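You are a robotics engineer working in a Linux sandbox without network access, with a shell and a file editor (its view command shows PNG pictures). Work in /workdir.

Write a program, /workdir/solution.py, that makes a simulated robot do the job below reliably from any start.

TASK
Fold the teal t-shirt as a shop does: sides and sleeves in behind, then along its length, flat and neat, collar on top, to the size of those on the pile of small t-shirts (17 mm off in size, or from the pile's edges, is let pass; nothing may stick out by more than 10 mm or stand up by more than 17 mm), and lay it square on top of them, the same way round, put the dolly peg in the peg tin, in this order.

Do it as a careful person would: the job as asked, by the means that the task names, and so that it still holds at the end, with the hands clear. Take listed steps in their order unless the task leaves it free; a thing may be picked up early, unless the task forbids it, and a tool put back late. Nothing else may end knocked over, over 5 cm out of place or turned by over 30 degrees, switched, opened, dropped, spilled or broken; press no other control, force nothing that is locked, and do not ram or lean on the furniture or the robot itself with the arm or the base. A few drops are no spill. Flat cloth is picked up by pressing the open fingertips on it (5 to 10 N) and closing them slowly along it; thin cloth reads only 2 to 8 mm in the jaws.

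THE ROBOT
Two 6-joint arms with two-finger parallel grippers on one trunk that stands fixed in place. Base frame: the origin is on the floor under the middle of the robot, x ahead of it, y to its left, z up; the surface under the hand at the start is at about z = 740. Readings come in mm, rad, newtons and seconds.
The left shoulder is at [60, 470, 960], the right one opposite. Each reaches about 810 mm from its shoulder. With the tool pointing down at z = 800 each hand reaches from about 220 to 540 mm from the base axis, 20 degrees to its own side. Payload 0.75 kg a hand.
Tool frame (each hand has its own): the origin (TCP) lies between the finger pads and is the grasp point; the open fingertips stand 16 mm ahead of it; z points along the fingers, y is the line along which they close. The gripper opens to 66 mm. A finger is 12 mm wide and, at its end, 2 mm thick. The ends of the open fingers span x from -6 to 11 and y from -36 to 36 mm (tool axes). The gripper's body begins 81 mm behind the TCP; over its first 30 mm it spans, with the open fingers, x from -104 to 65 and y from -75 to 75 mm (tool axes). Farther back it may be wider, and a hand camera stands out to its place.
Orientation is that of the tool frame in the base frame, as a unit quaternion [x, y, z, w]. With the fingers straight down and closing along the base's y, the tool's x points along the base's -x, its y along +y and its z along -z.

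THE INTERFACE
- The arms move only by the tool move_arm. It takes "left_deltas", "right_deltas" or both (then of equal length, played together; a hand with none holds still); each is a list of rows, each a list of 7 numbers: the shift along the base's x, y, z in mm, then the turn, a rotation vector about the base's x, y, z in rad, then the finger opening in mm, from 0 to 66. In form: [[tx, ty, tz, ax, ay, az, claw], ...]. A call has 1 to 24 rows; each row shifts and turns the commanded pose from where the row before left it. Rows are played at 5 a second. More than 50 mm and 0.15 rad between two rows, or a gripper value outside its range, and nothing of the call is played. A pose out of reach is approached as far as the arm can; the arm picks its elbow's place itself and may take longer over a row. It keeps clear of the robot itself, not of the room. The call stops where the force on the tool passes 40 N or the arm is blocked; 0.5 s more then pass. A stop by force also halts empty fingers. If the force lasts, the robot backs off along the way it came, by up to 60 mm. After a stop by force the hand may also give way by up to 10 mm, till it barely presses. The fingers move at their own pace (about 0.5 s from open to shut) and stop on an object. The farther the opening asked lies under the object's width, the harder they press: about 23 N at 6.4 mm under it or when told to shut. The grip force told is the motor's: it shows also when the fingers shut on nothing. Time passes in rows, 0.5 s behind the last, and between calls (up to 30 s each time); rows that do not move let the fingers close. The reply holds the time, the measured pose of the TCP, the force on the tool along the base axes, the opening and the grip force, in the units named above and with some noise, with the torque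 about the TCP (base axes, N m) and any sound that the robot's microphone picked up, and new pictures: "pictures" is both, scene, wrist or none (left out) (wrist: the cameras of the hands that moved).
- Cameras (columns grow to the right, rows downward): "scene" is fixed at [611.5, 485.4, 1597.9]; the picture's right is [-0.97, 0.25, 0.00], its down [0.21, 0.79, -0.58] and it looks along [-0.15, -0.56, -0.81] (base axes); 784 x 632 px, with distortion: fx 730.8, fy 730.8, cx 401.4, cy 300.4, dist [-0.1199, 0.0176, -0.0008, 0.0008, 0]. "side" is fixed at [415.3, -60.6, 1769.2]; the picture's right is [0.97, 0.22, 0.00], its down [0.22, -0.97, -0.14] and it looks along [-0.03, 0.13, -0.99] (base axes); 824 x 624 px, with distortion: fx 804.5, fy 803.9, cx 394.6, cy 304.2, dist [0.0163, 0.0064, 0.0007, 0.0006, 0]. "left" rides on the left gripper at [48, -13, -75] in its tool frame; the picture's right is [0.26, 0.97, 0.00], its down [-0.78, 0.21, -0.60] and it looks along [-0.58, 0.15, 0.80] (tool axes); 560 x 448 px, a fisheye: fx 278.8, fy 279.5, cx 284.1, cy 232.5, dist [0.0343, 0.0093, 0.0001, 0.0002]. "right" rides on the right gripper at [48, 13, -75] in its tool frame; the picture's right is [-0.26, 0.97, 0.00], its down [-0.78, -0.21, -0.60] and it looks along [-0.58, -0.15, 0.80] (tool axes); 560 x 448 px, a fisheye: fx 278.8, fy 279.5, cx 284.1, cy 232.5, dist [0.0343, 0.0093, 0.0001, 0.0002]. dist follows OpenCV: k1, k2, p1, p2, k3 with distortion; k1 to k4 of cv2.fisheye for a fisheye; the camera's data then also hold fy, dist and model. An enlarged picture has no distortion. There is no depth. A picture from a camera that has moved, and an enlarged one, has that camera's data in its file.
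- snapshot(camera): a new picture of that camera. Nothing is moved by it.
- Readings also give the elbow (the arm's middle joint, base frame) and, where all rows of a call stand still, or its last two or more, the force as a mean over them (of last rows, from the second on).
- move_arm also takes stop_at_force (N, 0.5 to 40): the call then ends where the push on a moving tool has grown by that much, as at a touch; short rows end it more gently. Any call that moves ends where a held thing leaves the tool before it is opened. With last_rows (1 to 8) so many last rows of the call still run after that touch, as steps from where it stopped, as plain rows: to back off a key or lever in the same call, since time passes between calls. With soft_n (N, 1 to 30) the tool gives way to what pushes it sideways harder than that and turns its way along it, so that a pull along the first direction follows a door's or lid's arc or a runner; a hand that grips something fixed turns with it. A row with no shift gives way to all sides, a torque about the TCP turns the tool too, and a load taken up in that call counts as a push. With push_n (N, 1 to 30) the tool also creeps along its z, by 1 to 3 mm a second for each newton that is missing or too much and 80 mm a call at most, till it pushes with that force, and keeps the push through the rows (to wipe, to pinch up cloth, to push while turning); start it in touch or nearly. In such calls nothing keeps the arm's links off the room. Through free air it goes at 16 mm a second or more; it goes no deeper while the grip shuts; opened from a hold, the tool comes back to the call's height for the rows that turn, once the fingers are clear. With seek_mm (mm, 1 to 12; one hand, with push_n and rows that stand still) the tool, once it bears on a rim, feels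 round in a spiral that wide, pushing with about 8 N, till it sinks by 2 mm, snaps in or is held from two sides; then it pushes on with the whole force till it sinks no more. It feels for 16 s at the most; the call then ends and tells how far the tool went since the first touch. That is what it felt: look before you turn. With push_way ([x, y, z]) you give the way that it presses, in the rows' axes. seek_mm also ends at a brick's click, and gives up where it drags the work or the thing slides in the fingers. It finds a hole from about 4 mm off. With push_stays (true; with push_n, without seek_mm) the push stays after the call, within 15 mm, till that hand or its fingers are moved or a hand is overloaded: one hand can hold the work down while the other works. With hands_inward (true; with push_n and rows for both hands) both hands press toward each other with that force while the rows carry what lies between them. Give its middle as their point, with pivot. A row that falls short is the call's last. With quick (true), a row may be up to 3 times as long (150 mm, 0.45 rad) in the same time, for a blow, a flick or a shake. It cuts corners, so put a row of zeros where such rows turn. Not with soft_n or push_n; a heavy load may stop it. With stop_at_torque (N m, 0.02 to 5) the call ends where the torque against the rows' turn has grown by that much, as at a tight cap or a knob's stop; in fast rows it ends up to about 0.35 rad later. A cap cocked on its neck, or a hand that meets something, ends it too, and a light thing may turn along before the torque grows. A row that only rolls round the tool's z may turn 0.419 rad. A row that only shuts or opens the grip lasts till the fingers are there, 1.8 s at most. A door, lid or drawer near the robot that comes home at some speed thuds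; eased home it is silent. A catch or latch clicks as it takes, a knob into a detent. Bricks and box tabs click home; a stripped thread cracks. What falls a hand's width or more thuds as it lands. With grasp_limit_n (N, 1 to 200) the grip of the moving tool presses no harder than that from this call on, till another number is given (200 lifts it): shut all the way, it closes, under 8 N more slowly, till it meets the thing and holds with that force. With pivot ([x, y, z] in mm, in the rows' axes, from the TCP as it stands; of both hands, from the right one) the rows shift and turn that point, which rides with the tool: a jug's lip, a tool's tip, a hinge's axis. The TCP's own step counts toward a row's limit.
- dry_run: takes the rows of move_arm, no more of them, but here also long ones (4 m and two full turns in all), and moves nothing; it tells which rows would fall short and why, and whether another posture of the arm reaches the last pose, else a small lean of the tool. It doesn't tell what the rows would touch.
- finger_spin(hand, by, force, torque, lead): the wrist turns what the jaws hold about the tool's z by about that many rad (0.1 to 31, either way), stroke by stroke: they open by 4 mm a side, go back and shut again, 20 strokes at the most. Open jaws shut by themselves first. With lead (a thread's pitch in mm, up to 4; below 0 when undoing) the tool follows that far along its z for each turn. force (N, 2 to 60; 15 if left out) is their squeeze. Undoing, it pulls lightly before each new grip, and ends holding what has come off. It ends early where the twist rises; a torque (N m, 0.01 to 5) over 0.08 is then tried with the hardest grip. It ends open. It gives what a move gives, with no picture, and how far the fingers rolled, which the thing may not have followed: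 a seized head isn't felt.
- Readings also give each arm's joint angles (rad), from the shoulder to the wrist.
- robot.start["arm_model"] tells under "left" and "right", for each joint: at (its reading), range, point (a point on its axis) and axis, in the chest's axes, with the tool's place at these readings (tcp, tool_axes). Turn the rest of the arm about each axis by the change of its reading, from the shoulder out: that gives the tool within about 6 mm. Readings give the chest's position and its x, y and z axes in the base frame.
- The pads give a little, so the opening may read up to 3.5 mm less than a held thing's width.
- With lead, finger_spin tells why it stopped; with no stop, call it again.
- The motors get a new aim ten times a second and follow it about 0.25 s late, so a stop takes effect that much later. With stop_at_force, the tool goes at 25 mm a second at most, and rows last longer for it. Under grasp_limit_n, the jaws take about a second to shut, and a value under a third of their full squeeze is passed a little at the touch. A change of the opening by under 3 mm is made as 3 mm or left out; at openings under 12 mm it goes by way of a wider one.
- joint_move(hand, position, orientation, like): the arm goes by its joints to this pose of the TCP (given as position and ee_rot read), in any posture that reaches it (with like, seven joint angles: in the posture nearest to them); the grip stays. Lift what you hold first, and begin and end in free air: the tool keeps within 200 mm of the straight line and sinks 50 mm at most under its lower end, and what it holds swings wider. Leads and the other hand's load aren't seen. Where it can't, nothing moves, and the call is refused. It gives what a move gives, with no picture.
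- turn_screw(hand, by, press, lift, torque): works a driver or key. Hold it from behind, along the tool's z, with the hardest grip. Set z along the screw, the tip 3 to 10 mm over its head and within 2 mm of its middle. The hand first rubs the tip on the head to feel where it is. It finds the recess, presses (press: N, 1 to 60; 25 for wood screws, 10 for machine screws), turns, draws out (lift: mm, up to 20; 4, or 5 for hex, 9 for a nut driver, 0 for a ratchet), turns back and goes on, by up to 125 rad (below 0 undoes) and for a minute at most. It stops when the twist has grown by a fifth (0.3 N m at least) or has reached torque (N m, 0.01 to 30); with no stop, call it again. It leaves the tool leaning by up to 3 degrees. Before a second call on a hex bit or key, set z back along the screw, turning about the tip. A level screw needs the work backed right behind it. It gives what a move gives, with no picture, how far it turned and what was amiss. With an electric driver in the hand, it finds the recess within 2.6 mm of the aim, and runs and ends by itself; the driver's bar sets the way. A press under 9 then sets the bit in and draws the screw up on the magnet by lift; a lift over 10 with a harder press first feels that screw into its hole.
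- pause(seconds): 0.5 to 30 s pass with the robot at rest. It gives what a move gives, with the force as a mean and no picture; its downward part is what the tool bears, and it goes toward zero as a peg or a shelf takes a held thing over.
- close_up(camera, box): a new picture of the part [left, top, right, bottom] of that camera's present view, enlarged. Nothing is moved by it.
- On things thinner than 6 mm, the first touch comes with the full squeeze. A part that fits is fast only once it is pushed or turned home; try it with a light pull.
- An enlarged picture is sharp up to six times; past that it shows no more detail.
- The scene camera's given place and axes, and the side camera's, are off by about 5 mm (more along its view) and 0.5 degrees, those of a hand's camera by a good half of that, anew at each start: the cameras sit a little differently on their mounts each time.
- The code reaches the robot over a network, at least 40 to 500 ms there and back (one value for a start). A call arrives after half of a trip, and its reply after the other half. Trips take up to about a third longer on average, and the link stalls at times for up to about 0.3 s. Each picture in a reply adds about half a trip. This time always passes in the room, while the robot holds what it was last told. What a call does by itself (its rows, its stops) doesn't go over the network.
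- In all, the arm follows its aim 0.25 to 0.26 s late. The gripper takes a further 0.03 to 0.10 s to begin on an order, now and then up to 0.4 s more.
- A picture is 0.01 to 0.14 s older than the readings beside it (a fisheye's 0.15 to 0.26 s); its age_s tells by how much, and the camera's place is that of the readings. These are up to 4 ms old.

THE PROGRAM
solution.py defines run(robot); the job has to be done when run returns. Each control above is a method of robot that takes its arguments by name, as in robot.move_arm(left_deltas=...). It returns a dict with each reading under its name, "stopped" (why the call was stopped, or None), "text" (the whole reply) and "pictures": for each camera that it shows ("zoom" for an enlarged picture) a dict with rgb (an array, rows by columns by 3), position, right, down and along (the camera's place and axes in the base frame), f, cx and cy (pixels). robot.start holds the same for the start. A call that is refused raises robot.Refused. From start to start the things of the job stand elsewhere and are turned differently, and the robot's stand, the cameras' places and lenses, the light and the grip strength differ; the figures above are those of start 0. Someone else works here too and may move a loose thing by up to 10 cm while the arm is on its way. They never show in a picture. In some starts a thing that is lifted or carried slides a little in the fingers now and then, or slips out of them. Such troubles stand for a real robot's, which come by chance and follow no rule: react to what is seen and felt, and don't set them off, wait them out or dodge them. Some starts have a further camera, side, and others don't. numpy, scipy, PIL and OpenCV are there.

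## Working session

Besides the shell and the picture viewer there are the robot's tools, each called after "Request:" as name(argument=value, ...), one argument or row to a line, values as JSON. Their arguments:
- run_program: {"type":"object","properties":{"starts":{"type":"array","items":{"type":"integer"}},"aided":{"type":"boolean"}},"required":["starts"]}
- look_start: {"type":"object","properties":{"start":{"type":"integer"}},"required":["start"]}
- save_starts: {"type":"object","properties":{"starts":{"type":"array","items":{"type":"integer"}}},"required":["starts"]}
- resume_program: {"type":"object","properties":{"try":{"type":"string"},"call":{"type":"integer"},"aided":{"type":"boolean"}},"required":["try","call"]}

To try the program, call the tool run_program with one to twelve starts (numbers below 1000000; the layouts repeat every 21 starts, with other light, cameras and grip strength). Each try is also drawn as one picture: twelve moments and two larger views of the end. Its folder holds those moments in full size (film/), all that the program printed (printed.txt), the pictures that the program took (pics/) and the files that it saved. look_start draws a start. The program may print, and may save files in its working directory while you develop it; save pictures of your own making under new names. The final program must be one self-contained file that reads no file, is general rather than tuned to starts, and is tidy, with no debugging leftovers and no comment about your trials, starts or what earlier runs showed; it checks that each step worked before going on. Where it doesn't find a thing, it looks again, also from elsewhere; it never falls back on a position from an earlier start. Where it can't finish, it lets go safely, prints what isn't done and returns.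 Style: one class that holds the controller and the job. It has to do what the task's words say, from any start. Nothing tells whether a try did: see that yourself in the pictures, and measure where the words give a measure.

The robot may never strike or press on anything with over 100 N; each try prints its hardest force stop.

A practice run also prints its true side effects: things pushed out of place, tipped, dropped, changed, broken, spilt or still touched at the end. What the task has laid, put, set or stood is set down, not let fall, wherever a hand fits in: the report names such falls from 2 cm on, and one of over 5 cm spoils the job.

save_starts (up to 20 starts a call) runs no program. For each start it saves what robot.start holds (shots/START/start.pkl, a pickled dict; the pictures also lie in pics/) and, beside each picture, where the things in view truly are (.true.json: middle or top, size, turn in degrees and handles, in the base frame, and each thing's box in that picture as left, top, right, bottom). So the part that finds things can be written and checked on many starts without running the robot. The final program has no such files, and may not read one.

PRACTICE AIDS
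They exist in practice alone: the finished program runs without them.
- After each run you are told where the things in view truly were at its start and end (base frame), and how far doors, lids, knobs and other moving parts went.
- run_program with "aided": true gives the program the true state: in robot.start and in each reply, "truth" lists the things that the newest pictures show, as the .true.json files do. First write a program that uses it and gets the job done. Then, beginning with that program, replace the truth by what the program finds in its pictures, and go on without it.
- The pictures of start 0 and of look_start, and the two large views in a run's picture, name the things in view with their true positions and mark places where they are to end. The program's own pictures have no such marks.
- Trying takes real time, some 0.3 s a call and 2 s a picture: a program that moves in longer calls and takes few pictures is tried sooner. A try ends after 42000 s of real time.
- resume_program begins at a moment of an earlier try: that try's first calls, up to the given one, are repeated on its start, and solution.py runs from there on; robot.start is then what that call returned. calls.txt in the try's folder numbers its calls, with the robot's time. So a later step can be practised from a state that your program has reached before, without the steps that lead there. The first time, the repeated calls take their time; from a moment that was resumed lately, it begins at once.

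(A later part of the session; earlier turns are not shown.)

```bash
cd /workdir && cat src/e_cloth.py
```

```text
    # ---- Handling cloth

    def look_at_shirt(self):
        """Map the shirt from above, from more places where some of its outline is hidden."""
        views = []
        for pose in (ACROSS, OVER, WIDE):
            views += self.look_from({hand: self.own(hand, pose) for hand in HANDS})
            if pose is ACROSS:
                views += [self.view(name) for name in self.robot.start["pictures"] if name not in HANDS]
            cloth = cloth_map(views)
            if cloth and (cloth.hidden < 0.04 or pose is WIDE):
                self.cloth = cloth
                return cloth
        raise Unfinished("the teal t-shirt is not in sight")

    def bite(self, point, out, **how):
        """Where and how to pinch: a point of the outline and the bearing out of the cloth there."""
        return Bag(**{"point": point, "out": way(out), "closing": out, "depth": self.DEPTH, "opening": self.OPENING,
                      "level": 0.0, "tilt": 0.1, "thickness": 10.0, **how})

    def edge_bite(self, at, toward, within=(-np.inf, np.inf), **how):
        """A bite at the outline's farthest point toward an angle of a frame, within a stretch of the frame's x."""
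        local = unplace(self.cloth.outline, at)
        reach = np.where((local[:, 0] > within[0]) & (local[:, 0] < within[1]), local @ way(toward), -np.inf)
        near = norm(local - local[reach.argmax()]) < 25
        return self.bite(self.cloth.outline[near & (reach > reach.max() - 2)].mean(0), at[2] + toward, **how)

    def pinch_poses(self, bites):
        """The poses for bites, or None if one is out of reach."""
        likes, tips = {}, {}
        for hand, bite in bites.items():
            home = outward(hand, bite.point)
            likes[hand] = home + wrap(bite.closing + np.pi / 2 - home, np.pi), bite.tilt
            tips[hand] = vec(*(bite.point - bite.depth * bite.out), self.arms[hand].floor + bite.level)
        poses = poses_at(tips, likes)
        for pose in (poses or {}).values():
            pose[:2] += 3 * way(pose[3])
        return poses

    def edge_shift(self, view, bite):
        """How far the cloth's edge about a bite lies from the map's in a close view."""
        patch, z = bite.point + GRID[:56, :56] - GRID[28, 28], TABLE + bite.level + 0.6 * bite.thickness
        seen = from_above(view, view.free & (view.masks.teal | ~view.masks.dark), z, patch) > 0.99
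        seen &= norm(patch - bite.point) < 50
        cloth = from_above(view, view.masks.teal, z, patch)[seen]
        shifts = [vec(*shift) for shift in product(np.arange(-16, 17, 2), repeat=2)]
        return min(shifts, key=lambda s: abs(sample(self.cloth.mask, patch[seen] - s) - cloth).sum() + 0.25 * s @ s)

    def pinch(self, bites):
        """Press the open fingertips on the cloth and close them. Returns whether every hand holds cloth.

        Each bite then tells where the cloth lay that is now at the jaws (held), and that in the map (mapped).
        """
        poses = self.pinch_poses(bites)
        if poses is None or not self.travel({h: pose + raised(34 + bites[h].thickness) for h, pose in poses.items()}, 36):
            return False
        shifts = {hand: self.edge_shift(self.view(hand), bites[hand]) for hand in poses}
        for hand, pose in poses.items():
            pose[:2] += shifts[hand]
        self.move({h: [(pose + raised(12 + bites[h].thickness), bites[h].opening), pose - raised(4)]
                   for h, pose in poses.items()}, step=15)
        for _ in range(4):
            deeper = {}
            for hand in poses:
                reach = norm(self.tip(hand)[:2] - SHOULDER[hand][:2])
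                push = self.reply[hand + "_wrist_force"][2] - 2000 / reach
                if push < 4.0 and self.arms[hand].pose[2] > TABLE + bites[hand].level - 22:
                    deeper[hand] = [self.arms[hand].pose - raised((8.5 - push) * reach ** 2 / 400e3)]
            if not deeper or not self.move(deeper):
                break
        for hand, bite in bites.items():
            bite.held = self.tip(hand)[:2] - self.GATHER * bite.opening * bite.out
            bite.mapped = bite.held - shifts[hand]
        self.move({hand: [(None, 0)] for hand in poses})
        for hand, bite in bites.items():
            arm = self.arms[hand]
            arm.pinched = arm.pose[3:5].copy()
            if bite.thickness <= 10:
                arm.floor = np.clip(self.tip(hand)[2], TABLE - 2, min(TABLE + 8, arm.floor + 3))
        return self.holds(poses)

    def holds(self, hands):
        return all(self.arms[hand].grip == 0 and self.gap(hand) > 0.8 for hand in hands)

    def lead(self, tracks, spin=0.0, step=45.0):
        """Lead held cloth along tracks (x, y, height over the table), turning the hands by spin on the way.

        Points out of reach are drawn in. Returns whether the cloth is still held at the end.
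        """
        hands = list(tracks)
        last = np.array([self.arms[hand].pose for hand in hands])
        points = [last[:, :3]]
        for stop in zip(*tracks.values()):
            goal = np.array([point + vec(0, 0, self.arms[hand].floor) for hand, point in zip(hands, stop)])
            points += list(np.linspace(points[-1], goal, int(norm(goal - points[-1]).max() / (2 * step)) + 2)[1:])
        stops = []
        for tips in points[1:]:
            for hand in hands:
                self.arms[hand].pinched[0] += spin / (len(points) - 1)
            likes = {hand: (self.arms[hand].pinched + pose[3:5]) / 2 for hand, pose in zip(hands, last)}
            for _ in range(40):
                poses = poses_at(dict(zip(hands, tips)), likes)
                if poses:
                    break
                tips = tips + [vec(*way(outward(hand, tip)), 0) * (-4 if tip[0] > 285 else 4) for hand, tip in zip(hands, tips)]
            else:
                return False
            last = np.array([poses[hand] for hand in hands])
            stops.append(last)
        for _ in range(3):
            arrived = self.move(dict(zip(hands, zip(*stops))), step)
            if arrived or not self.holds(hands):
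                return arrived and self.holds(hands)
            passed = np.argmin([norm(stop[0, :3] - self.tip(hands[0])) for stop in stops])
            stops = stops[min(passed + 1, len(stops) - 1):]
        return False

    def release(self, strokes):
        """Open, and stroke each hand's pinch flat on the way out."""
        plan = {}
        for hand, stroke in strokes.items():
            pose = self.arms[hand].pose
            shares = [s for s in (1, 0.6, 0.3) if reachable(hand, pose + s * vec(*stroke, 0, 0, 0, 0), 0.3)]
            out = pose + max(shares, default=0) * vec(*stroke, 0, 0, 0, 0)
            plan[hand] = [(None, self.PARTING), out, out + raised(50)]
        self.move(plan, step=25)

    def put_down(self):
        """After a slip or a miss, lay down on the bench what the hands still hold, and let go."""
        holding = [hand for hand in HANDS if self.holds([hand])]
        height = max([self.tip(hand)[2] - TABLE for hand in holding], default=0)
        if height > 150:
            for hand in set(HANDS) - set(holding):
                self.move({hand: [self.arms[hand].pose + raised(30), self.own(hand, REST)]})
            half = norm(self.tip("left") - self.tip("right")) / 2 - 10 if len(holding) == 2 else 0
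            self.lead({hand: [place(vec(x, SIDE[hand] * half, z), self.bench) for x, z in ((300, HANG), (40, 60), (40, 14))]
                       for hand in holding})
        elif height > 35:
            self.lead({hand: [vec(*self.tip(hand)[:2], 25)] for hand in holding})
        shut = [hand for hand in HANDS if self.arms[hand].grip == 0]
        if shut:
            self.release({hand: vec(0, 0) for hand in shut})

    # ---- Spreading the shirt

    def lay(self, bites, end, facing, travel):
        """Take the shirt by two points, let it hang, pull it taut, and lay it out toward the origin of the frame end.

        facing is then the bearing from the right hand to the left, and travel how far off the laying begins.
        """
        if not self.pinch(bites):
            return False
        left, right = bites["left"].held, bites["right"].held
        spin, half = wrap(facing - bearing(left - right)), max(norm(left - right) / 2 - 6, 85)
        hanging = place(vec(0.65 * travel, 0), end)

        def abreast(*stops):
            return {hand: [vec(*(place(vec(x, 0), end) + SIDE[hand] * half * way(facing)), z) for x, z in stops] for hand in HANDS}

        lift = {hand: [vec(*((left + right) / 2 * (1 - share) + hanging * share + SIDE[hand] * half * way(facing - spin * (1 - share))),
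                           50 + share * (HANG - 50)) for share in np.linspace(0, 1, 6)] for hand in HANDS}
        if not self.lead(lift, spin):
            return False
        slack = 2 * half - norm(self.tip("left") - self.tip("right"))
        while half < 225:
            half += 12
            if not self.lead(abreast((0.65 * travel, HANG))):
                return False
            apart = norm(self.tip("left") - self.tip("right"))
            if 2 * half - apart > min(slack, 4) + 10:
                half = (apart + min(slack, 4)) / 2 + self.TAUT
                break
        far = next((x for x in np.arange(travel, 0, -8) if poses_at(
            {hand: track[0] + vec(0, 0, TABLE + 4) for hand, track in abreast((x, HANG - 25)).items()},
            {hand: (0, 1.3) for hand in HANDS})), 0)
        if not self.lead(abreast((far - 25, HANG), (far, HANG - 35), (far - 15, 375), (45, 45)), step=self.LAY_STEP):
            return False
        half -= 4
        if not self.lead(abreast((12, self.LOW)), step=20):
            return False
        self.last_held = np.array([self.tip(hand)[:2] for hand in HANDS])
        self.release({hand: -self.STROKE * way(end[2]) for hand in HANDS})
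        return True

    def drag(self, hand, bite, goal):
        """Pull the shirt over the table by one point."""
        if not (self.pinch({hand: bite}) and self.lead({hand: [vec(*bite.held, 22), vec(*goal, 22), vec(*goal, 10)]})):
            return False
        self.release({hand: vec(0, 0)})
        return True

    def corner_bites(self, pair):
        """Bites at two corners for the left and the right hand; across the tips of a heap."""
        bites = {hand: self.bite(corner.point, bearing(corner.out)) for hand, corner in zip(HANDS, pair)}
        for bite in bites.values():
            if self.cloth.area < HEAP_AREA:
                bite.depth, bite.opening, bite.closing, bite.thickness = 24, 56, bite.closing + np.pi / 2, 20
        return bites

    def lay_by(self, pair, hem):
        """Lay the shirt out by two corners; first pull one of them nearer if its hand does not reach it."""
        for hand, other in (HANDS, HANDS[::-1]):
            bite = self.corner_bites(pair)[hand]
            if not self.pinch_poses({hand: bite}):
                toward = SHOULDER[hand][:2] - bite.point
                goal = bite.point + unit(toward) * max(norm(toward) - 655, 60)
                goal[0] = max(goal[0], self.bench[0] + 50)
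                if not self.drag(other, bite, goal):
                    return False
                found = corners(self.look_at_shirt())
                pair = [min(found, key=lambda new: norm(new.point - old.point - (goal - bite.point) * (1 if h == hand else 0.35)))
                        for h, old in zip(HANDS, pair)]
        end = self.bench + vec(0 if hem else max(0, 60 - sample(self.room, self.bench[None, :2])[0]), 0, 0)
        return self.lay(self.corner_bites(pair), end, np.pi / 2, 440 if hem else 390)

    def spread_once(self):
        """One step toward the shirt lying open: hang it by its hem if that is seen, else by another edge."""
        cloth = self.cloth

        def facing(pair):
            return bearing(pair[0].point - pair[1].point)

        def in_reach(pair):
            bites = self.corner_bites(pair).values()
            return all(any(self.pinch_poses({hand: bite}) for hand in HANDS) for bite in bites)

        found = edges(cloth)
        if cloth.area < HEAP_AREA:
            found.sort(key=lambda edge: -edge.length - 60 * sum(end.sharp for end in edge.ends))
        elif found and found[0].doubt < 2.3 and in_reach(found[0].ends):
            pair = found[0].ends[::-1] if len(cloth.duck) > DUCK_CELLS else found[0].ends
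            if abs(wrap(facing(pair) - np.pi / 2)) < 1.75:
                return self.lay_by(pair, True)
            if self.pinch_poses(self.corner_bites(pair[::-1])):
                turned = 0.0 if abs(facing(pair[::-1])) < np.pi / 2 else np.pi
                return self.lay(self.corner_bites(pair[::-1]), vec(self.bench[0] + 150, 0, np.pi / 2 - turned), turned, 210)
        else:
            found.sort(key=lambda edge: edge.doubt + 2 * sum(norm(self.last_held - end.point).min() < 60 for end in edge.ends))
        for edge in found[:10]:
            pair = edge.ends if facing(edge.ends) > 0 else edge.ends[::-1]
            if in_reach(pair) and edge.length > 170:
                return self.lay_by(pair, False)
        hand, point = min(product(HANDS, cloth.outline), key=lambda choice: norm(choice[1] - SHOULDER[choice[0]][:2]))
        bite = self.bite(point, bearing(point - cloth.centre), depth=22, opening=54)
        return self.drag(hand, bite, point + place(vec(150, 0), self.bench) - cloth.centre)

    def pull_sleeves(self, fit):
        """Pull both sleeves out at once."""
        top = fit.high[0]
        bites = {hand: self.edge_bite(fit.at, SIDE[hand] * 1.3, (top - 230, top - 80)) for hand in HANDS}
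        if not self.pinch(bites):
            return False
        tracks = {}
        for hand, bite in bites.items():
            start = unplace(bite.held, fit.at)
            end = vec(max(start[0] + 8, min(start[0] + 45, top - 135)), SIDE[hand] * min(abs(start[1]) + 55, self.SPAN))
            tracks[hand] = [place(vec(*stop), fit.at) for stop in ((*start, 30), (*end, 25), (*end, self.LOW))]
        if not self.lead(tracks, step=25):
            return False
        self.release({hand: self.STROKE * bite.out for hand, bite in bites.items()})
        return True

    def spread(self):
        """Get the shirt to lie flat on the bench, face down, its hem toward the robot. Returns its frame."""
        pulls = 0
        for _ in range(self.TRIES):
            cloth = self.look_at_shirt()
            fit = lie(cloth, SHIRT, self.bench)
            self.note("spread", fit)
            placed = norm(fit.at[:2] - self.bench[:2]) < 75 and abs(fit.at[2] - self.bench[2]) < 0.22
            nearly = placed and len(cloth.duck) <= DUCK_CELLS and fit.overlap > 0.77 and fit.high[0] - fit.low[0] > 365
            if nearly and (fit.overlap > 0.92 or pulls and fit.overlap > 0.82) and min(fit.high[1], -fit.low[1]) > 205:
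                return fit.at
            pulls = pulls + 1 if nearly and pulls < 2 else 0
            if not (self.pull_sleeves(fit) if pulls else self.spread_once()):
                self.put_down()
        raise Unfinished("the t-shirt could not be spread out")
```

```bash
cd /workdir && cat src/f_fold.py; cat view/exp_folds.py; cat dev.py exp.py
```

```text
    # ---- Folding

    def fold_over(self, bites, crease, inward, landing):
        """Fold the cloth over by two bites, along the line through the point crease that is square to inward."""
        if not self.pinch(bites):
            return False
        tracks = {}
        for hand, bite in bites.items():
            radius = (crease - bite.mapped) @ inward
            tracks[hand] = [vec(*(bite.held + inward * radius * (1 - np.cos(a))),
                                self.ARCH * radius * np.sin(a) + landing[hand] * min(a / 1.5, 1))
                            for a in np.arange(1, 7) * np.pi / 6]
        if not self.lead(tracks, step=30):
            return False
        self.release({hand: self.STROKE * inward for hand in bites})
        return True

    def fold_side(self, at, hand, half_width, landing):
        """Fold the side and the sleeve at this hand over the back."""
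        side, other = SIDE[hand], HANDS[hand == "left"]
        bites = {hand: self.edge_bite(at, side * 1.4, (180, 360)), other: self.edge_bite(at, side * 2.3, (-50, 60))}
        return self.fold_over(bites, place(vec(0, side * half_width), at), -side * way(at[2] + np.pi / 2),
                              {hand: self.LOW + landing, other: self.LOW + 4})

    def fold_hem(self, fit):
        """Fold the hem up to just short of the collar's tips."""
        bites = {hand: self.edge_bite(fit.at, SIDE[hand] * 2.36, (-50, 60), depth=17, opening=44, thickness=18) for hand in HANDS}
        crease = place(vec((fit.low[0] + fit.high[0] - self.SHORT) / 2, 0), fit.at)
        return self.fold_over(bites, crease, way(fit.at[2]), {hand: self.LOW + 16 for hand in HANDS})

    def slide(self, at, goal):
        """Pull the folded shirt over the table to a place, by the corners of its fold."""
        bites = {hand: self.edge_bite(at, SIDE[hand] * 2.36, depth=15, opening=42, thickness=22) for hand in HANDS}
        if not self.pinch(bites):
            return False
        ends = {hand: place(unplace(bite.held, at), goal) for hand, bite in bites.items()}
        if not self.lead({h: [vec(*bites[h].held, 12), vec(*ends[h], 12)] for h in HANDS}, goal[2] - at[2], 30):
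            return False
        self.release({hand: -self.STROKE * way(goal[2]) for hand in HANDS})
        return True

    def checked(self, done, shape, at):
        """After a step, how the shirt lies against the shape that it should have now."""
        if not done:
            self.put_down()
        fit = lie(self.look_at_shirt(), shape, at)
        self.note("fold", fit)
        return fit

    def fold(self, at):
        """Fold the spread shirt and bring it near. Returns how it lies then, or None if a fold went wrong."""
        for hand, shape, landing in (("left", HALF_DONE, 6), ("right", STRIP, 14)):
            for _ in range(3):
                fit = self.checked(self.fold_side(at, hand, HALF_FOLDED + self.EXTRA, landing), shape, at)
                if max(fit.low[1] * SIDE[hand], fit.high[1] * SIDE[hand]) < 190:
                    break
            if fit.overlap < 0.75:
                return None
            at = fit.at
        folded = vec(*place(vec(fit.high[0] - 110, 0), at), at[2])
        strip = fit
        for _ in range(3):
            fit = self.checked(self.fold_hem(strip), FOLDED, folded)
            if fit.high[0] - fit.low[0] < 370:
                break
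        goal = self.bench + vec(165, 80, 0)
        for _ in range(3):
            if fit.overlap < 0.65:
                return None
            if norm(fit.at[:2] - goal[:2]) < 55:
                return fit
            done = self.slide(fit.at, goal)
            fit = self.checked(done, FOLDED, goal if done else fit.at)
        return None

    # ---- The pile

    def look_at_pile(self):
        """The pile's place, its x toward the collars: the end with the darker neckline."""
        at = self.locate("pile", "right")
        view, z = self.view("right"), PILE_TOP + (6 if self.loaded else -9)
        depth = depth_in(ndimage.binary_fill_holes(largest(from_above(view, view.masks.pile, z) > 0.5)))
        shade = from_above(view, view.masks.val, z)
        fits = [settle(depth, border(FOLDED), at + vec(0, 0, half)) for half in ((0,) if self.loaded else (0, np.pi))]
        self.things["pile"] = max(fits, key=lambda at: np.mean(
            sample(shade, place(NECKLINE - vec(18, 0), at)) - sample(shade, place(NECKLINE, at))))
        return self.things["pile"]

    def push(self, push, length):
        at, hand, poses = self.things["pile"][None], push.hand, []
        for done, back in [(0, 28), *((done, 0) for done in np.arange(0, length + 1, 20)), (length, 20)]:
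            end = pushed(at, push, done)
            tip = vec(*pushing_tips(end, push, back)[0], self.arms[hand].floor + 4)
            pose = push_pose(hand, tip, end[0, 2] + push.face, self.loaded, 0.3)
            poses += [] if pose is None else [pose]
        if poses and self.travel({hand: poses[0] + raised(105)}, 56):
            if self.move({hand: poses}, step=self.PUSH_STEP):
                self.things["pile"] = end[0]
            self.move({hand: [self.arms[hand].pose + raised(110)]})

    def push_pile(self, miss, there):
        """Push the pile toward the least miss, looking at it after each push, till it is there."""
        for _ in range(12):
            at = self.look_at_pile()
            self.note("pile", at)
            self.homes.setdefault("pile", at)
            if there(at):
                return True
            plan = plan_pushes(at, self.keep_out("pile"), self.room, miss, self.loaded)
            if not plan:
                break
            self.push(*plan[0])
        return False

    def fetch_pile(self):
        """Bring the pile to where both hands can lay the shirt on it."""
        if not self.push_pile(lambda places: 25 * laying_miss(places, 18) + 1.5 * norm(places[:, :2] - vec(395, -170)),
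                              lambda at: laying_miss(at[None])[0] == 0):
            raise Unfinished("the pile could not be brought within reach of both hands")

    def put_pile_back(self):
        home = self.homes["pile"]

        def off(places):
            return norm(places[..., :2] - home[:2]), abs(wrap(places[..., 2] - home[2]))

        def miss(places):
            return 14 * np.maximum(off(places)[0] - 8, 0) + 1400 * np.maximum(off(places)[1] - 0.08, 0)

        self.push_pile(miss, lambda at: np.all(np.less(off(at), (22, 0.2))))
        if not np.all(np.less(off(self.things["pile"]), (45, 0.45))):
            raise Unfinished("the pile could not be put back")

    def put_on_pile(self, fit):
        """Take the folded shirt by its shoulders and hem, let it hang, and lay it on the pile, front up."""
        pile = self.things["pile"]
        bites = {hand: self.edge_bite(fit.at, SIDE[hand] * 0.85, depth=self.BITE, opening=2 * self.BITE + 10, thickness=28)
                 for hand in HANDS}
        if not self.pinch(bites):
            return False
        middle, rest = (fit.low + fit.high) / 2, PILE_TOP - TABLE
        held = {hand: unplace(bite.held, fit.at) for hand, bite in bites.items()}
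        drop = np.mean([point[0] for point in held.values()]) - fit.low[0]
        if not self.lead({hand: [place(vec(x - back, y, z), fit.at) for back, z in ((0, 35), (0.6 * drop, 0.8 * drop), (0.6 * drop, drop + rest + 45))]
                          for hand, (x, y) in held.items()}, step=35):
            return False
        tracks = {}
        for hand, point in held.items():
            x, y = (point - middle) * vec(1, -1)
            tracks[hand] = [place(vec(x - back, y, rest + z), pile) for back, z in (
                (drop + self.BEYOND, drop + 45), (drop + self.BEYOND, drop - 5), (30, 36), (0, self.ON_PILE))]
        if not self.lead({hand: track[:1] for hand, track in tracks.items()}, wrap(pile[2] - fit.at[2] - np.pi), 35):
            return False
        self.peek()
        if not self.lead({hand: track[1:] for hand, track in tracks.items()}, step=22):
            return False
        self.peek()
        self.release({hand: self.LAST_STROKE * way(pile[2]) for hand in HANDS})
        return True

    def look_on_pile(self):
        """Map the shirt where it lies on the pile."""
        point = vec(*self.things["pile"][:2], PILE_TOP)
        views = [self.look_at("right", point, 340, aside) for aside in (0, 0.8, -0.8)]
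        self.cloth = cloth_map([view for view in views if view], PILE_TOP + 10)
        return self.cloth

    # ---- The job

    def choose_bench(self):
        """The place for the hem: between the arms, as near as the table and the trunk allow."""
        self.bench = next(at for at in (vec(x, 0, 0) for x in np.arange(268, 800, 4))
                          if sample(self.room, place([(0, 150), (0, -150)], at)).min() > 10)

import sys; sys.path.insert(0,'/workdir')
from exp import *
class Y(X):
    def fold_over(s,bites,crease,inward,landing):
        H,part,stroke,sink,small=s.how.pop(0); say('HOW',H,part,stroke,sink,small)
        if small:
            for b in bites.values(): b.depth-=5; b.opening-=10
        if not s.pinch(bites): return False
        tracks={}
        for h,b in bites.items():
            R=(crease-b.mapped)@inward; last=np.pi-np.arcsin(min(H/(s.ARCH*R),.8)); say(h,'R',R)
            tracks[h]=[vec(*(b.held+inward*R*(1-np.cos(a))),s.ARCH*R*np.sin(a)+landing[h]*min(a/1.5,1)) for a in np.arange(1,7)*last/6]
        if not s.lead(tracks,step=30): return False
        plan={}
        for h in bites:
            p=s.arms[h].pose; goal=p
            for k in np.arange(stroke,0,-5):
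                tip=p[:3]+vec(*(k*inward),-sink); o=next(pose_options(h,tip,*p[3:5]),None)
                if o: goal=o.pose; break
            say(h,'stroke',k); plan[h]=[(None,part),goal,goal+raised(50)]
        s.move(plan,step=20)
        return True
    def fold_side(s,at,hand,half,landing):
        side,other=SIDE[hand],HANDS[hand=='left']
        bites={hand:s.edge_bite(at,side*1.4,(180,360)),other:s.edge_bite(at,side*1.9,(-50,60))}
        line=s.cloth.outline
        for h,d,out in((hand,28,1.85),(other,-10,1.7)):
            i=norm(line-bites[h].point).argmin(); bites[h]=s.bite(line[(i+int(side*d/CELL))%len(line)],at[2]+side*out)
        return s.fold_over(bites,place(vec(0,side*half),at),-side*way(at[2]+np.pi/2),{hand:s.LOW+landing,other:s.LOW+4})
AIR=(24,40,30,0,0); RUB=(0,11,42,0,0)
def foldend(F,fit,pile,rest):
    local=unplace(F.cloth.outline,fit.at); near=local[abs(local[:,0]-fit.low[0]-25)<6,1]; edge={'left':near.max(),'right':near.min()}
    bites={h:F.bite(place(vec(fit.low[0]+2,edge[h]-SIDE[h]*F.IN),fit.at),fit.at[2]+np.pi,depth=15,opening=44,thickness=22,tilt=.6) for h in HANDS}
    F.pinch(bites)
    held={h:unplace(b.held,fit.at) for h,b in bites.items()}; drop=fit.high[0]-np.mean([p[0] for p in held.values()])
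    F.lead({h:[place(vec(x+f,y,z),fit.at) for f,z in((0,35),(.45*drop,.8*drop),(.3*drop,drop+30))] for h,(x,y) in held.items()},step=35)
    tracks={h:[place(vec(x+f,-y,rest+z),pile) for f,z in((drop+10,drop+30),(drop+10,drop-5),(30,36),(0,14))] for h,(x,y) in held.items()}
    F.lead({h:t[:1] for h,t in tracks.items()},0,35); zoom(F,'over',mid(F,-100)); zoom(F,'over',mid(F,-100),cam='side')
    F.lead({h:t[1:] for h,t in tracks.items()},step=22)
    F.release({h:vec(0,0) for h in HANDS})
def job(F):
    F.how=[[RUB,RUB,AIR],[AIR,AIR,AIR]][RUN%2]; F.IN=(25,14)[RUN%2]
    fit=F.checked(True,SHIRT,vec(278,0,0)); at=fit.at
    for hand,shape,landing in(('left',HALF_DONE,6),('right',STRIP,14)):
        fit=F.checked(F.fold_side(at,hand,HALF_FOLDED+(17,12)[RUN%2],landing),shape,at); at=fit.at
    zoom(F,hand,vec(470,0,750),230)
    fit=F.checked(F.fold_hem(fit),FOLDED,vec(*place(vec(fit.high[0]-110,0),at),at[2]))
    zoom(F,'hem',vec(580,0,750),150)
    pile=vec(400,0,np.pi); foldend(F,fit,pile,0); fit=F.checked(True,FOLDED,pile); zoom(F,'end',vec(400,0,750),150)
def run(robot): relaunch(robot,Y,job,'015_start22',142)
import sys,os,re,time,pickle,traceback; sys.path.insert(0,'/workdir')
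from core import *
import core
np.set_printoptions(precision=1,suppress=True,linewidth=200)
def say(*a):
    with open('out.txt','a') as f: print(*a,file=f)
START=int(re.search(r"start(\d+)",os.getcwd()+'start0').group(1))
class Spy:
    def __init__(s,robot):
        s.r=robot; s.start=robot.start; s.Refused=robot.Refused; s.log=[]; s.n=0; s.truth={}; s.F=None; s.note(robot.start,'start',{},0)
    def note(s,r,name,kw,dt):
        for t in r.get('truth',[]) or []: s.truth[t['name']]={**s.truth.get(t['name'],{}),**t}
        e={k:v for k,v in r.items() if k!='pictures'}; e['call']=(name,kw); e['n']=s.n; e['dt']=dt; e['pics']={}
        if s.F: e['errors']=s.F.errors; e['arms']={h:Bag(**vars(a)) for h,a in s.F.arms.items()}
        for c,p in r.get('pictures',{}).items():
            e['pics'][c]={k:v for k,v in p.items() if k!='rgb'}; e['pics'][c]['file']=f'p{s.n:03d}_{c}.jpg'
            cv2.imwrite(e['pics'][c]['file'],p['rgb'][:,:,::-1],[cv2.IMWRITE_JPEG_QUALITY,97,cv2.IMWRITE_JPEG_SAMPLING_FACTOR,cv2.IMWRITE_JPEG_SAMPLING_FACTOR_444])
        s.log.append(pickle.loads(pickle.dumps(e)))
    def save(s): pickle.dump(s.log,open('log.pkl','wb'))
    def __getattr__(s,name):
        def call(**kw):
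            t=time.time(); r=getattr(s.r,name)(**kw); s.n+=1; s.note(r,name,kw,time.time()-t)
            if name=='move_arm':
                F=s.F; F.reply=r; who=[f.name for f in traceback.extract_stack() if 'core' in f.filename or 'solution' in f.filename][-3:-1]
                o=f"#{s.n} {'/'.join(who)} t={r['time_s']} real={time.time()-t:.0f}"
                for h in HANDS:
                    if h+'_deltas' in kw: o+=f" {h[0]}:{F.tip(h).round()} t{F.arms[h].pose[4]:.1f} e={(F.tip(h)-F.arms[h].pose[:3]).round()} Fz={r[h+'_wrist_force'][2]:.0f} g={r[h+'_finger_gap']}"
                say(o)
                x=[l[:230] for l in r['text'].split('\n') if not l.startswith(('left_','right_','chest','time','left joints','right joints','stops so'))]
                if any(x): say('    !!',x)
            return r
        return call
def launch(robot,cls,job):
    spy=Spy(robot); F=cls(spy); spy.F=F; F.spy=spy
    try: job(F)
    except Exception: say(traceback.format_exc()); print(traceback.format_exc()[-300:])
    finally: spy.save()
def state(F): return {k:v for k,v in vars(F).items() if k not in('robot','spy','reply','cloth')}
def shirt(F,tag):
    t=F.spy.truth.get('teal t-shirt',{})
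    say('== ',tag,f"n={F.spy.n} area={F.cloth.area:.0f} hid={F.cloth.hidden:.2f} duck={len(F.cloth.duck)}",t.get('own_corners'),t.get('neck'),t.get('lies_open'),t.get('top_z'))
    num=0;den=1e-12
    for v in F.cloth.views:
        w=from_above(v,v.free,TABLE+4)*sharpness(v)**2*(6 if v.name=='side' else 1); num=num+w[...,None]*from_above(v,v.rgb/F.white[v.name]*220,TABLE+4); den=den+w
    c=Bag(**vars(F.cloth)); c.views=None; c.depth=None; c.top=np.uint8(np.clip(num/den[...,None],0,255)); c.tag=tag; c.truth=t; c.n=F.spy.n; c.bench=F.bench
    pickle.dump(c,open(f'm{F.spy.n:03d}.pkl','wb'))
"""helpers for resumed experiments"""
from dev import *
RUN=int((re.search(r"runs/(\d+)",os.getcwd()) or [0,0])[1])
class X(ShirtFolder):
    DEPTH=14; OPENING=36; GATHER=.28; STROKE=25; LOW=8; PARTING=26; LAY_STEP=45; TAUT=2; ARCH=.8; SPAN=208; TRIES=8
    EXTRA=0; SHORT=14; PUSH_STEP=25; BITE=18; BEYOND=10; ON_PILE=16; LAST_STROKE=0
    def peek(s): s.robot.snapshot(camera='scene')
    def note(s,tag,fit):
        if tag=='pile': say('PILE',fit[:2],round(np.degrees(wrap(fit[2]))),slabs(s)); return
        shirt(s,tag); say('FIT',tag,fit.at[:2],round(np.degrees(fit.at[2])),f'{fit.overlap:.3f}',fit.low,fit.high)
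def slabs(F): return [(t['centre'][:2],round(wrap(t['yaw']+90,360))) for n in('orange','grey','yellow') for t in [F.spy.truth.get(f'folded {n} t-shirt')] if t]
def relaunch(robot,cls,job,run,n,bench=268):
    log=pickle.load(open('/workdir/runs/'+run+'/log.pkl','rb')); e=next(x for x in log[::-1] if x['n']<=n)
    spy=Spy(robot); spy.n=n; last=next(x for x in log[::-1] if x['n']<=n and 'left_position' in x)
    first=pickle.load(open(f"/workdir/shots/0/start.pkl",'rb'))
    cams=[c for c in ('scene','side') if any(c in x['pics'] for x in log)]
    spy.start={**first,**last,'left_joint angles':first['left_joint angles'],'right_joint angles':first['right_joint angles'],'pictures':dict.fromkeys(cams)}
    spy.log=[x for x in log if x['n']<=n]
    F=cls(spy); spy.F=F; F.spy=spy; F.errors=e['errors']; F.arms={h:Bag(**vars(a)) for h,a in e['arms'].items()}
    F.bench=vec(bench,0,0); F.room=pickle.load(open('/workdir/layouts.pkl','rb'))[int(run.split('start')[1])%21].room
    try: job(F)
    except Exception: say(traceback.format_exc()); print(traceback.format_exc()[-300:])
    finally: spy.save()
def zoom(F,tag,point,size=170,cam='scene'):
    if not hasattr(F,'fixed'): F.fixed={}
    if cam not in F.fixed: F.fixed[cam]=F.view(cam)
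    v=F.fixed[cam]; u=project(v,vec(*point)); r=size*v.focal[0]/norm(vec(*point)-v.position)
    box=[max(0,u[0]-r),max(0,u[1]-r),min(v.rgb.shape[1],u[0]+r),min(v.rgb.shape[0],u[1]+r)]
    if box[2]-box[0]<r or box[3]-box[1]<r: return
    p=F.spy.r.close_up(camera=cam,box=[int(b) for b in box])['pictures']['zoom']['rgb']; F.spy.n+=1; cv2.imwrite(f'z{F.spy.n:03d}_{tag}.jpg',p[:,:,::-1])
def eye(F,tag,hand):
    p=F.spy.r.snapshot(camera=hand)['pictures'][hand]['rgb']; F.spy.n+=1; cv2.imwrite(f'z{F.spy.n:03d}_{tag}.jpg',p[:,:,::-1])
def mid(F,dz=0): return (F.tip('left')+F.tip('right'))/2+vec(0,0,dz)

def inspect(F,tag,point,hand='right',size=150):
    """enlarged views from above and from two sides"""
    point=vec(*point); o=outward(hand,point)
    for aside,tilt,d in((0,.0,300),(1.3,1.0,230),(-1.3,1.0,230)):
        for a,t in sorted(product(aside*np.linspace(1,0,6),tilt+np.linspace(-.3,.6,7)),key=lambda c:abs(c[0]-aside)+2*abs(c[1]-tilt)):
            p=vec(*(point+d*vec(*(-np.sin(t)*way(o+a)),np.cos(t))),o+a,t-.25,0)
            if reachable(hand,p,.5): break
        else: continue
        v=F.look_from({hand:p})[0]; u=project(v,point); r=size*v.focal[0]/norm(point-v.position)
        box=np.clip([u[0]-r,u[1]-r,u[0]+r,u[1]+r],0,[560,448,560,448])
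        im=F.spy.r.close_up(camera=hand,box=[int(b) for b in box])['pictures']['zoom']['rgb']; F.spy.n+=1; cv2.imwrite(f'z{F.spy.n:03d}_{tag}.jpg',im[::-1,::-1,::-1])
```

```bash
cd /workdir && ls runs | tr '\n' ' '; echo; cat tools/maps.py; cat tools/zs.py; cat tools/dry.py; cat tools/fake.py; cat tools/ed.py; cat tools/mklayouts.py; ls tools view
```

```text
004_start0 005_start0 005_start10 005_start6 005_start7 006_start0 006_start1 006_start11 006_start12 006_start13 006_start14 006_start2 006_start3 006_start4 006_start5 006_start8 006_start9 007_start12 007_start21 007_start27 007_start28 007_start33 007_start49 007_start54 007_start6 007_start7 008_start0 008_start12 008_start21 008_start27 008_start28 008_start33 008_start48 008_start49 008_start54 008_start6 008_start7 008_start8 009_start33 010_start54 011_start0 011_start1 011_start2 011_start3 011_start4 011_start5 012_start0 012_start1 012_start13 012_start2 012_start3 012_start5 013_start0 013_start1 013_start11 013_start12 013_start2 013_start3 013_start4 013_start5 013_start6 013_start7 013_start8 013_start9 014_start10 014_start11 014_start12 014_start13 014_start14 014_start15 014_start16 014_start17 014_start18 014_start19 014_start20 014_start9 015_start21 015_start22 015_start23 015_start24 015_start25 015_start26 015_start28 015_start29 015_start30 015_start32 015_start33 015_start38 016_start22 017_start22 018_start22 019_start22 020_start22 021_start22 022_start22 023_start22 024_start22 025_start22 026_start22 027_start22 
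from off import *
# maps.py out cols width runs...
out,cols,w=sys.argv[1],int(sys.argv[2]),int(sys.argv[3]); ims=[]
lo,hi=(int(os.environ.get(k,d)) for k,d in(('LO',0),('HI',99))) if (os:=__import__('os')) else 0
for r in sys.argv[4:]:
    row=[]
    for f in sorted(glob.glob(r+'/m[0-9]*.pkl'))[lo:hi]:
        c=pickle.load(open(f,'rb')); im=c.top[:,:,::-1].copy()
        if os.environ.get('OUT'): cv2.polylines(im,[np.int32(cells(c.outline))],True,(0,0,255),1)
        y=c.centre[1] if abs(c.centre[1])>120 else 0; y=np.clip(y,-650,300)
        im=disp(im,(210,810,y-300,y+300)); im=cv2.resize(im,(w,w),interpolation=cv2.INTER_CUBIC)
        cv2.putText(im,f"{r.split('start')[-1]}:{c.n} {c.tag} {c.area/1000:.0f}k z{c.truth.get('top_z',740)-740:.0f}",(3,14),0,.45,(0,0,200),1); row.append(im)
    ims+=row+[np.zeros((w,w,3),np.uint8)]*(-len(row)%cols)
cv2.imwrite(out,mont(ims,cols,w))
from off import *
out,cols,w=sys.argv[1],int(sys.argv[2]),int(sys.argv[3]); ims=[];lab=[]
for r in sys.argv[4:]:
    fs=sorted(glob.glob(r+'/z*.jpg')) if not r.endswith('.jpg') else [r]
    for f in fs:
        im=cv2.imread(f); s=min(im.shape[:2]); im=cv2.getRectSubPix(im,(s,s),(im.shape[1]/2,im.shape[0]/2))
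        ims.append(cv2.resize(im,(w,w),interpolation=cv2.INTER_AREA)); lab.append(f[5:8]+f.split('/')[-1][1:-4])
cv2.imwrite(out,mont(ims,cols,w,lab))
from fake import *
import solution
L=pickle.load(open('layouts.pkl','rb')); st=pickle.load(open('shots/0/start.pkl','rb'))
def cloth_of(poly):
    m=draw(poly); return Bag(mask=m,area=m.sum()*4,centre=GRID[m].mean(0),outline=outline(m),depth=depth_in(m),duck=np.zeros((0,2)),hidden=0,views=[])
ks=[int(a) for a in sys.argv[1:]] or list(L)
os.makedirs('/tmp/fk',exist_ok=True); os.chdir('/tmp/fk'); open('out.txt','w')
class Y(solution.X):
    def survey(s): s.room=s.L.room; s.things=dict(s.L.things); s.cloth=s.w=s.L.cloth; s.w.depth=depth_in(s.w.mask)
    def locate(s,n,h=None): s.look_at(h or s.nearer_hand(s.things[n]),vec(*s.things[n][:2],TABLE),230); return s.things[n]
    def view(s,n,p=None): return None
    def note(s,t,f): dev.say('NOTE',t,f)
    def edge_shift(s,v,b): return vec(0,0)
    def look_at_shirt(s): s.look_from({h:s.own(h,ACROSS) for h in HANDS}); s.cloth=s.w; return s.w
    def look_at_pile(s): return s.locate('pile','right')
    def look_on_pile(s): return cloth_of(place(FOLDED,s.things['pile']))
    def gap(s,h): return 12 if s.name=='peg' and s.arms[h].grip==0 else super().gap(h)
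    name=None
    def carry(s,n,g,r=0):
        s.name=n; ok=super().carry(n,g,r); s.name=None; s.inn=r>0; return ok
    inn=False
    def peg_in_tin(s): return s.inn
    def rec(s,n,ok,w=None):
        s.line.append(f"{n}{'' if ok else ' FAIL'}@{s.robot.r.t:.0f}")
        if w is not None: s.w=cloth_of(w)
        return ok
    def drag(s,h,b,g): return s.rec('drag',super().drag(h,b,g),s.w.outline+(g-b.point)*.9)
    def lay(s,b,e,f,t):
        s.k+=1; ok=super().lay(b,e,f,t)
        return s.rec('lay',ok,place(SHIRT*vec(1,.97),s.bench+(vec(60,30,.7) if s.k==1 else vec(8,5,.02))))
    def pull_sleeves(s,f): return s.rec('pull',super().pull_sleeves(f))
    def fold_side(s,at,h,*a): return s.rec('side',super().fold_side(at,h,*a),place(HALF_DONE if h=='left' else STRIP,at))
    def fold_hem(s,f): return s.rec('hem',super().fold_hem(f),place(FOLDED+vec(320,0),f.at))
    def slide(s,at,g): return s.rec('slide',super().slide(at,g),place(FOLDED,g))
    def put_on_pile(s,f): return s.rec('onpile',super().put_on_pile(f))
    def push(s,p,l): super().push(p,l); s.rec('push',True)
for k in ks:
    def job(F):
        F.L=L[k]; F.line=[]; F.k=0; t=time.time(); dev.say('LAYOUT',k)
        try: solution.job(F)
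        finally: print(k,f'{time.time()-t:.0f}s',' '.join(F.line),'end',round(F.robot.r.t),flush=True)
    dev.launch(Fake(st),Y,job)
"""dry test of a job against a fake robot that follows its commands and replays pictures"""
from off import *
import dev,os
class Fake:
    class Refused(Exception): pass
    def __init__(s,start): 
        s.start=start; s.state={k:v for k,v in start.items() if k!='pictures'}; s.t=0
        s.cmd={h:[vec(*start[h+'_position']),Rotation.from_quat(start[h+'_ee_rot']).as_matrix()] for h in HANDS}
    def move_arm(s,**kw):
        for h in HANDS:
            R=kw.get(h+'_deltas')
            if R is None: continue
            assert 1<=len(R)<=24
            for r in R:
                assert norm(r[:3])<=50 and norm(r[3:6])<=.15 and 0<=r[6]<=66,r
                q0=arm_joints(h,*s.cmd[h])
                s.cmd[h]=[s.cmd[h][0]+r[:3],Rotation.from_rotvec(r[3:6]).as_matrix()@s.cmd[h][1]]
                q=arm_joints(h,*s.cmd[h])
                if abs(q-q0).max()>.8 or abs(q[5])>3.03 or abs(q[3])>3.0 or q[1]>-.15 or q[4]>2.19 or q[2]<.1: dev.say('JOINT',h,s.cmd[h][0],q0,q); print('JOINT',h,s.cmd[h][0],q0,q)
            q=arm_joints(h,*s.cmd[h]); p,A=arm_chain(h,q-joint_lag(h,q,np.zeros(6)))[:2]
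            under=max(745-p[2]-16*A[2,2],0); p=p+vec(0,0,under)
            s.state.update({h+'_position':list(p),h+'_ee_rot':list(Rotation.from_matrix(A).as_quat()),h+'_finger_gap':max(R[-1][6],3),h+'_wrist_force':[0,0,3+under*1.2]}); n=len(R)
        s.t+=n*.2+.5; s.state.update(time_s=round(s.t,1),stopped=None,text='')
        return dict(s.state)
    def close_up(s,camera,box): return {'pictures':{'zoom':s.start['pictures'][camera]}}
    def snapshot(s,camera): return {'pictures':{camera:s.start['pictures'][camera]}}
def sub(f,a,b):
    s=open(f).read(); assert a in s,(f,a[:80]); open(f,'w').write(s.replace(a,b))
def between(f,a,b,new):
    s=open(f).read(); i=s.index(a); j=s.index(b,i) if b else len(s); open(f,'w').write(s[:i]+new+s[j:])
G='/workdir/src/a_geometry.py'; V='/workdir/src/b_vision.py'; S='/workdir/src/b_wshirt.py'; C='/workdir/src/c_control.py'; D='/workdir/src/d_things.py'; E='/workdir/src/e_cloth.py'; F='/workdir/src/f_fold.py'
import sys; sys.path.insert(0,'tools')
from off import *
L={}
for k in range(21):
    if k>=9:
        s=pickle.load(open(f'runs/014_start{k}/survey.pkl','rb'))
    else:
        views=[]
        run=f'runs/013_start{k}'
        for F,e,n,p in replay(run):
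            if e['n']==0: continue
            if e['call'][0]=='snapshot' and e['n']<32 and len(views)<16: views.append(F.view(n,p))
            if e['n']>=28: break
        F.calibrate(views); F.cloth=cloth_map(views[:8]); room=table_room(views,F.keep_out()<0); F.cloth.views=None
        s=Bag(room=room,things=F.things,cloth=F.cloth)
    import json
    tj=glob.glob(f'shots/{k}/**/*.true.json',recursive=True); T={}
    for f in tj:
        j=json.load(open(f)); 
        for t in (j if isinstance(j,list) else j.get('things',j.get('truth',[]))): T[t['name']]=t
    s.truth=T
    p=s.things['pile']; p[2]=wrap(p[2],np.pi)
    s.room=np.int16(s.room); s.cloth.depth=None; L[k]=Bag(room=s.room,things=s.things,cloth=s.cloth,truth=T)
pickle.dump(L,open('layouts.pkl','wb'))
ims=[]
for k,s in L.items():
    im=np.full((*GRID.shape[:2],3),90,np.uint8); im[s.room>0]=235; im[s.cloth.mask]=(140,140,0)
    for n,c in(('tin',(0,0,200)),('peg',(0,160,220)),('pile',(0,120,255))):
        im[draw(cv2.convexHull(np.float32(place(THINGS[n].skin,s.things[n])[:,:2]))[:,0])]=c
    cv2.polylines(im,[np.int32(cells(place(SHIRT,vec(280,0,0))))],True,(255,0,0),2)
    im=disp(im); cv2.putText(im,str(k),(10,50),0,1.6,(0,0,255),3); ims.append(im)
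    e=[next((x for x in range(150,500,2) if sample(s.room,np.array([[x,y]],float))[0]>0),None) for y in(150,-150,-400)]
    print(k,e,s.cloth.centre.round(),s.things['pile'][:2].round(),round(np.degrees(s.things['pile'][2])))
cv2.imwrite('a.png',mont(ims,4,470))
tools:
cal1.py
cal2.py
cal3.py
crop.py
dry.py
dry2.py
dryx.py
ed.py
fake.py
fmask.py
fric.py
fric2.py
fric3.py
lookopt.py
maps.py
mklayouts.py
mont.py
off.py
seq.py
t1.py
t10.py
t11.py
t2.py
t3.py
t4.py
t5.py
t6.py
t7.py
t8.py
t9.py
wid.py
zs.py

view:
a.png
b.png
c.png
cal_obs.pkl
exp_clamp2.py
exp_folds.py
m1.png
m2.png
```

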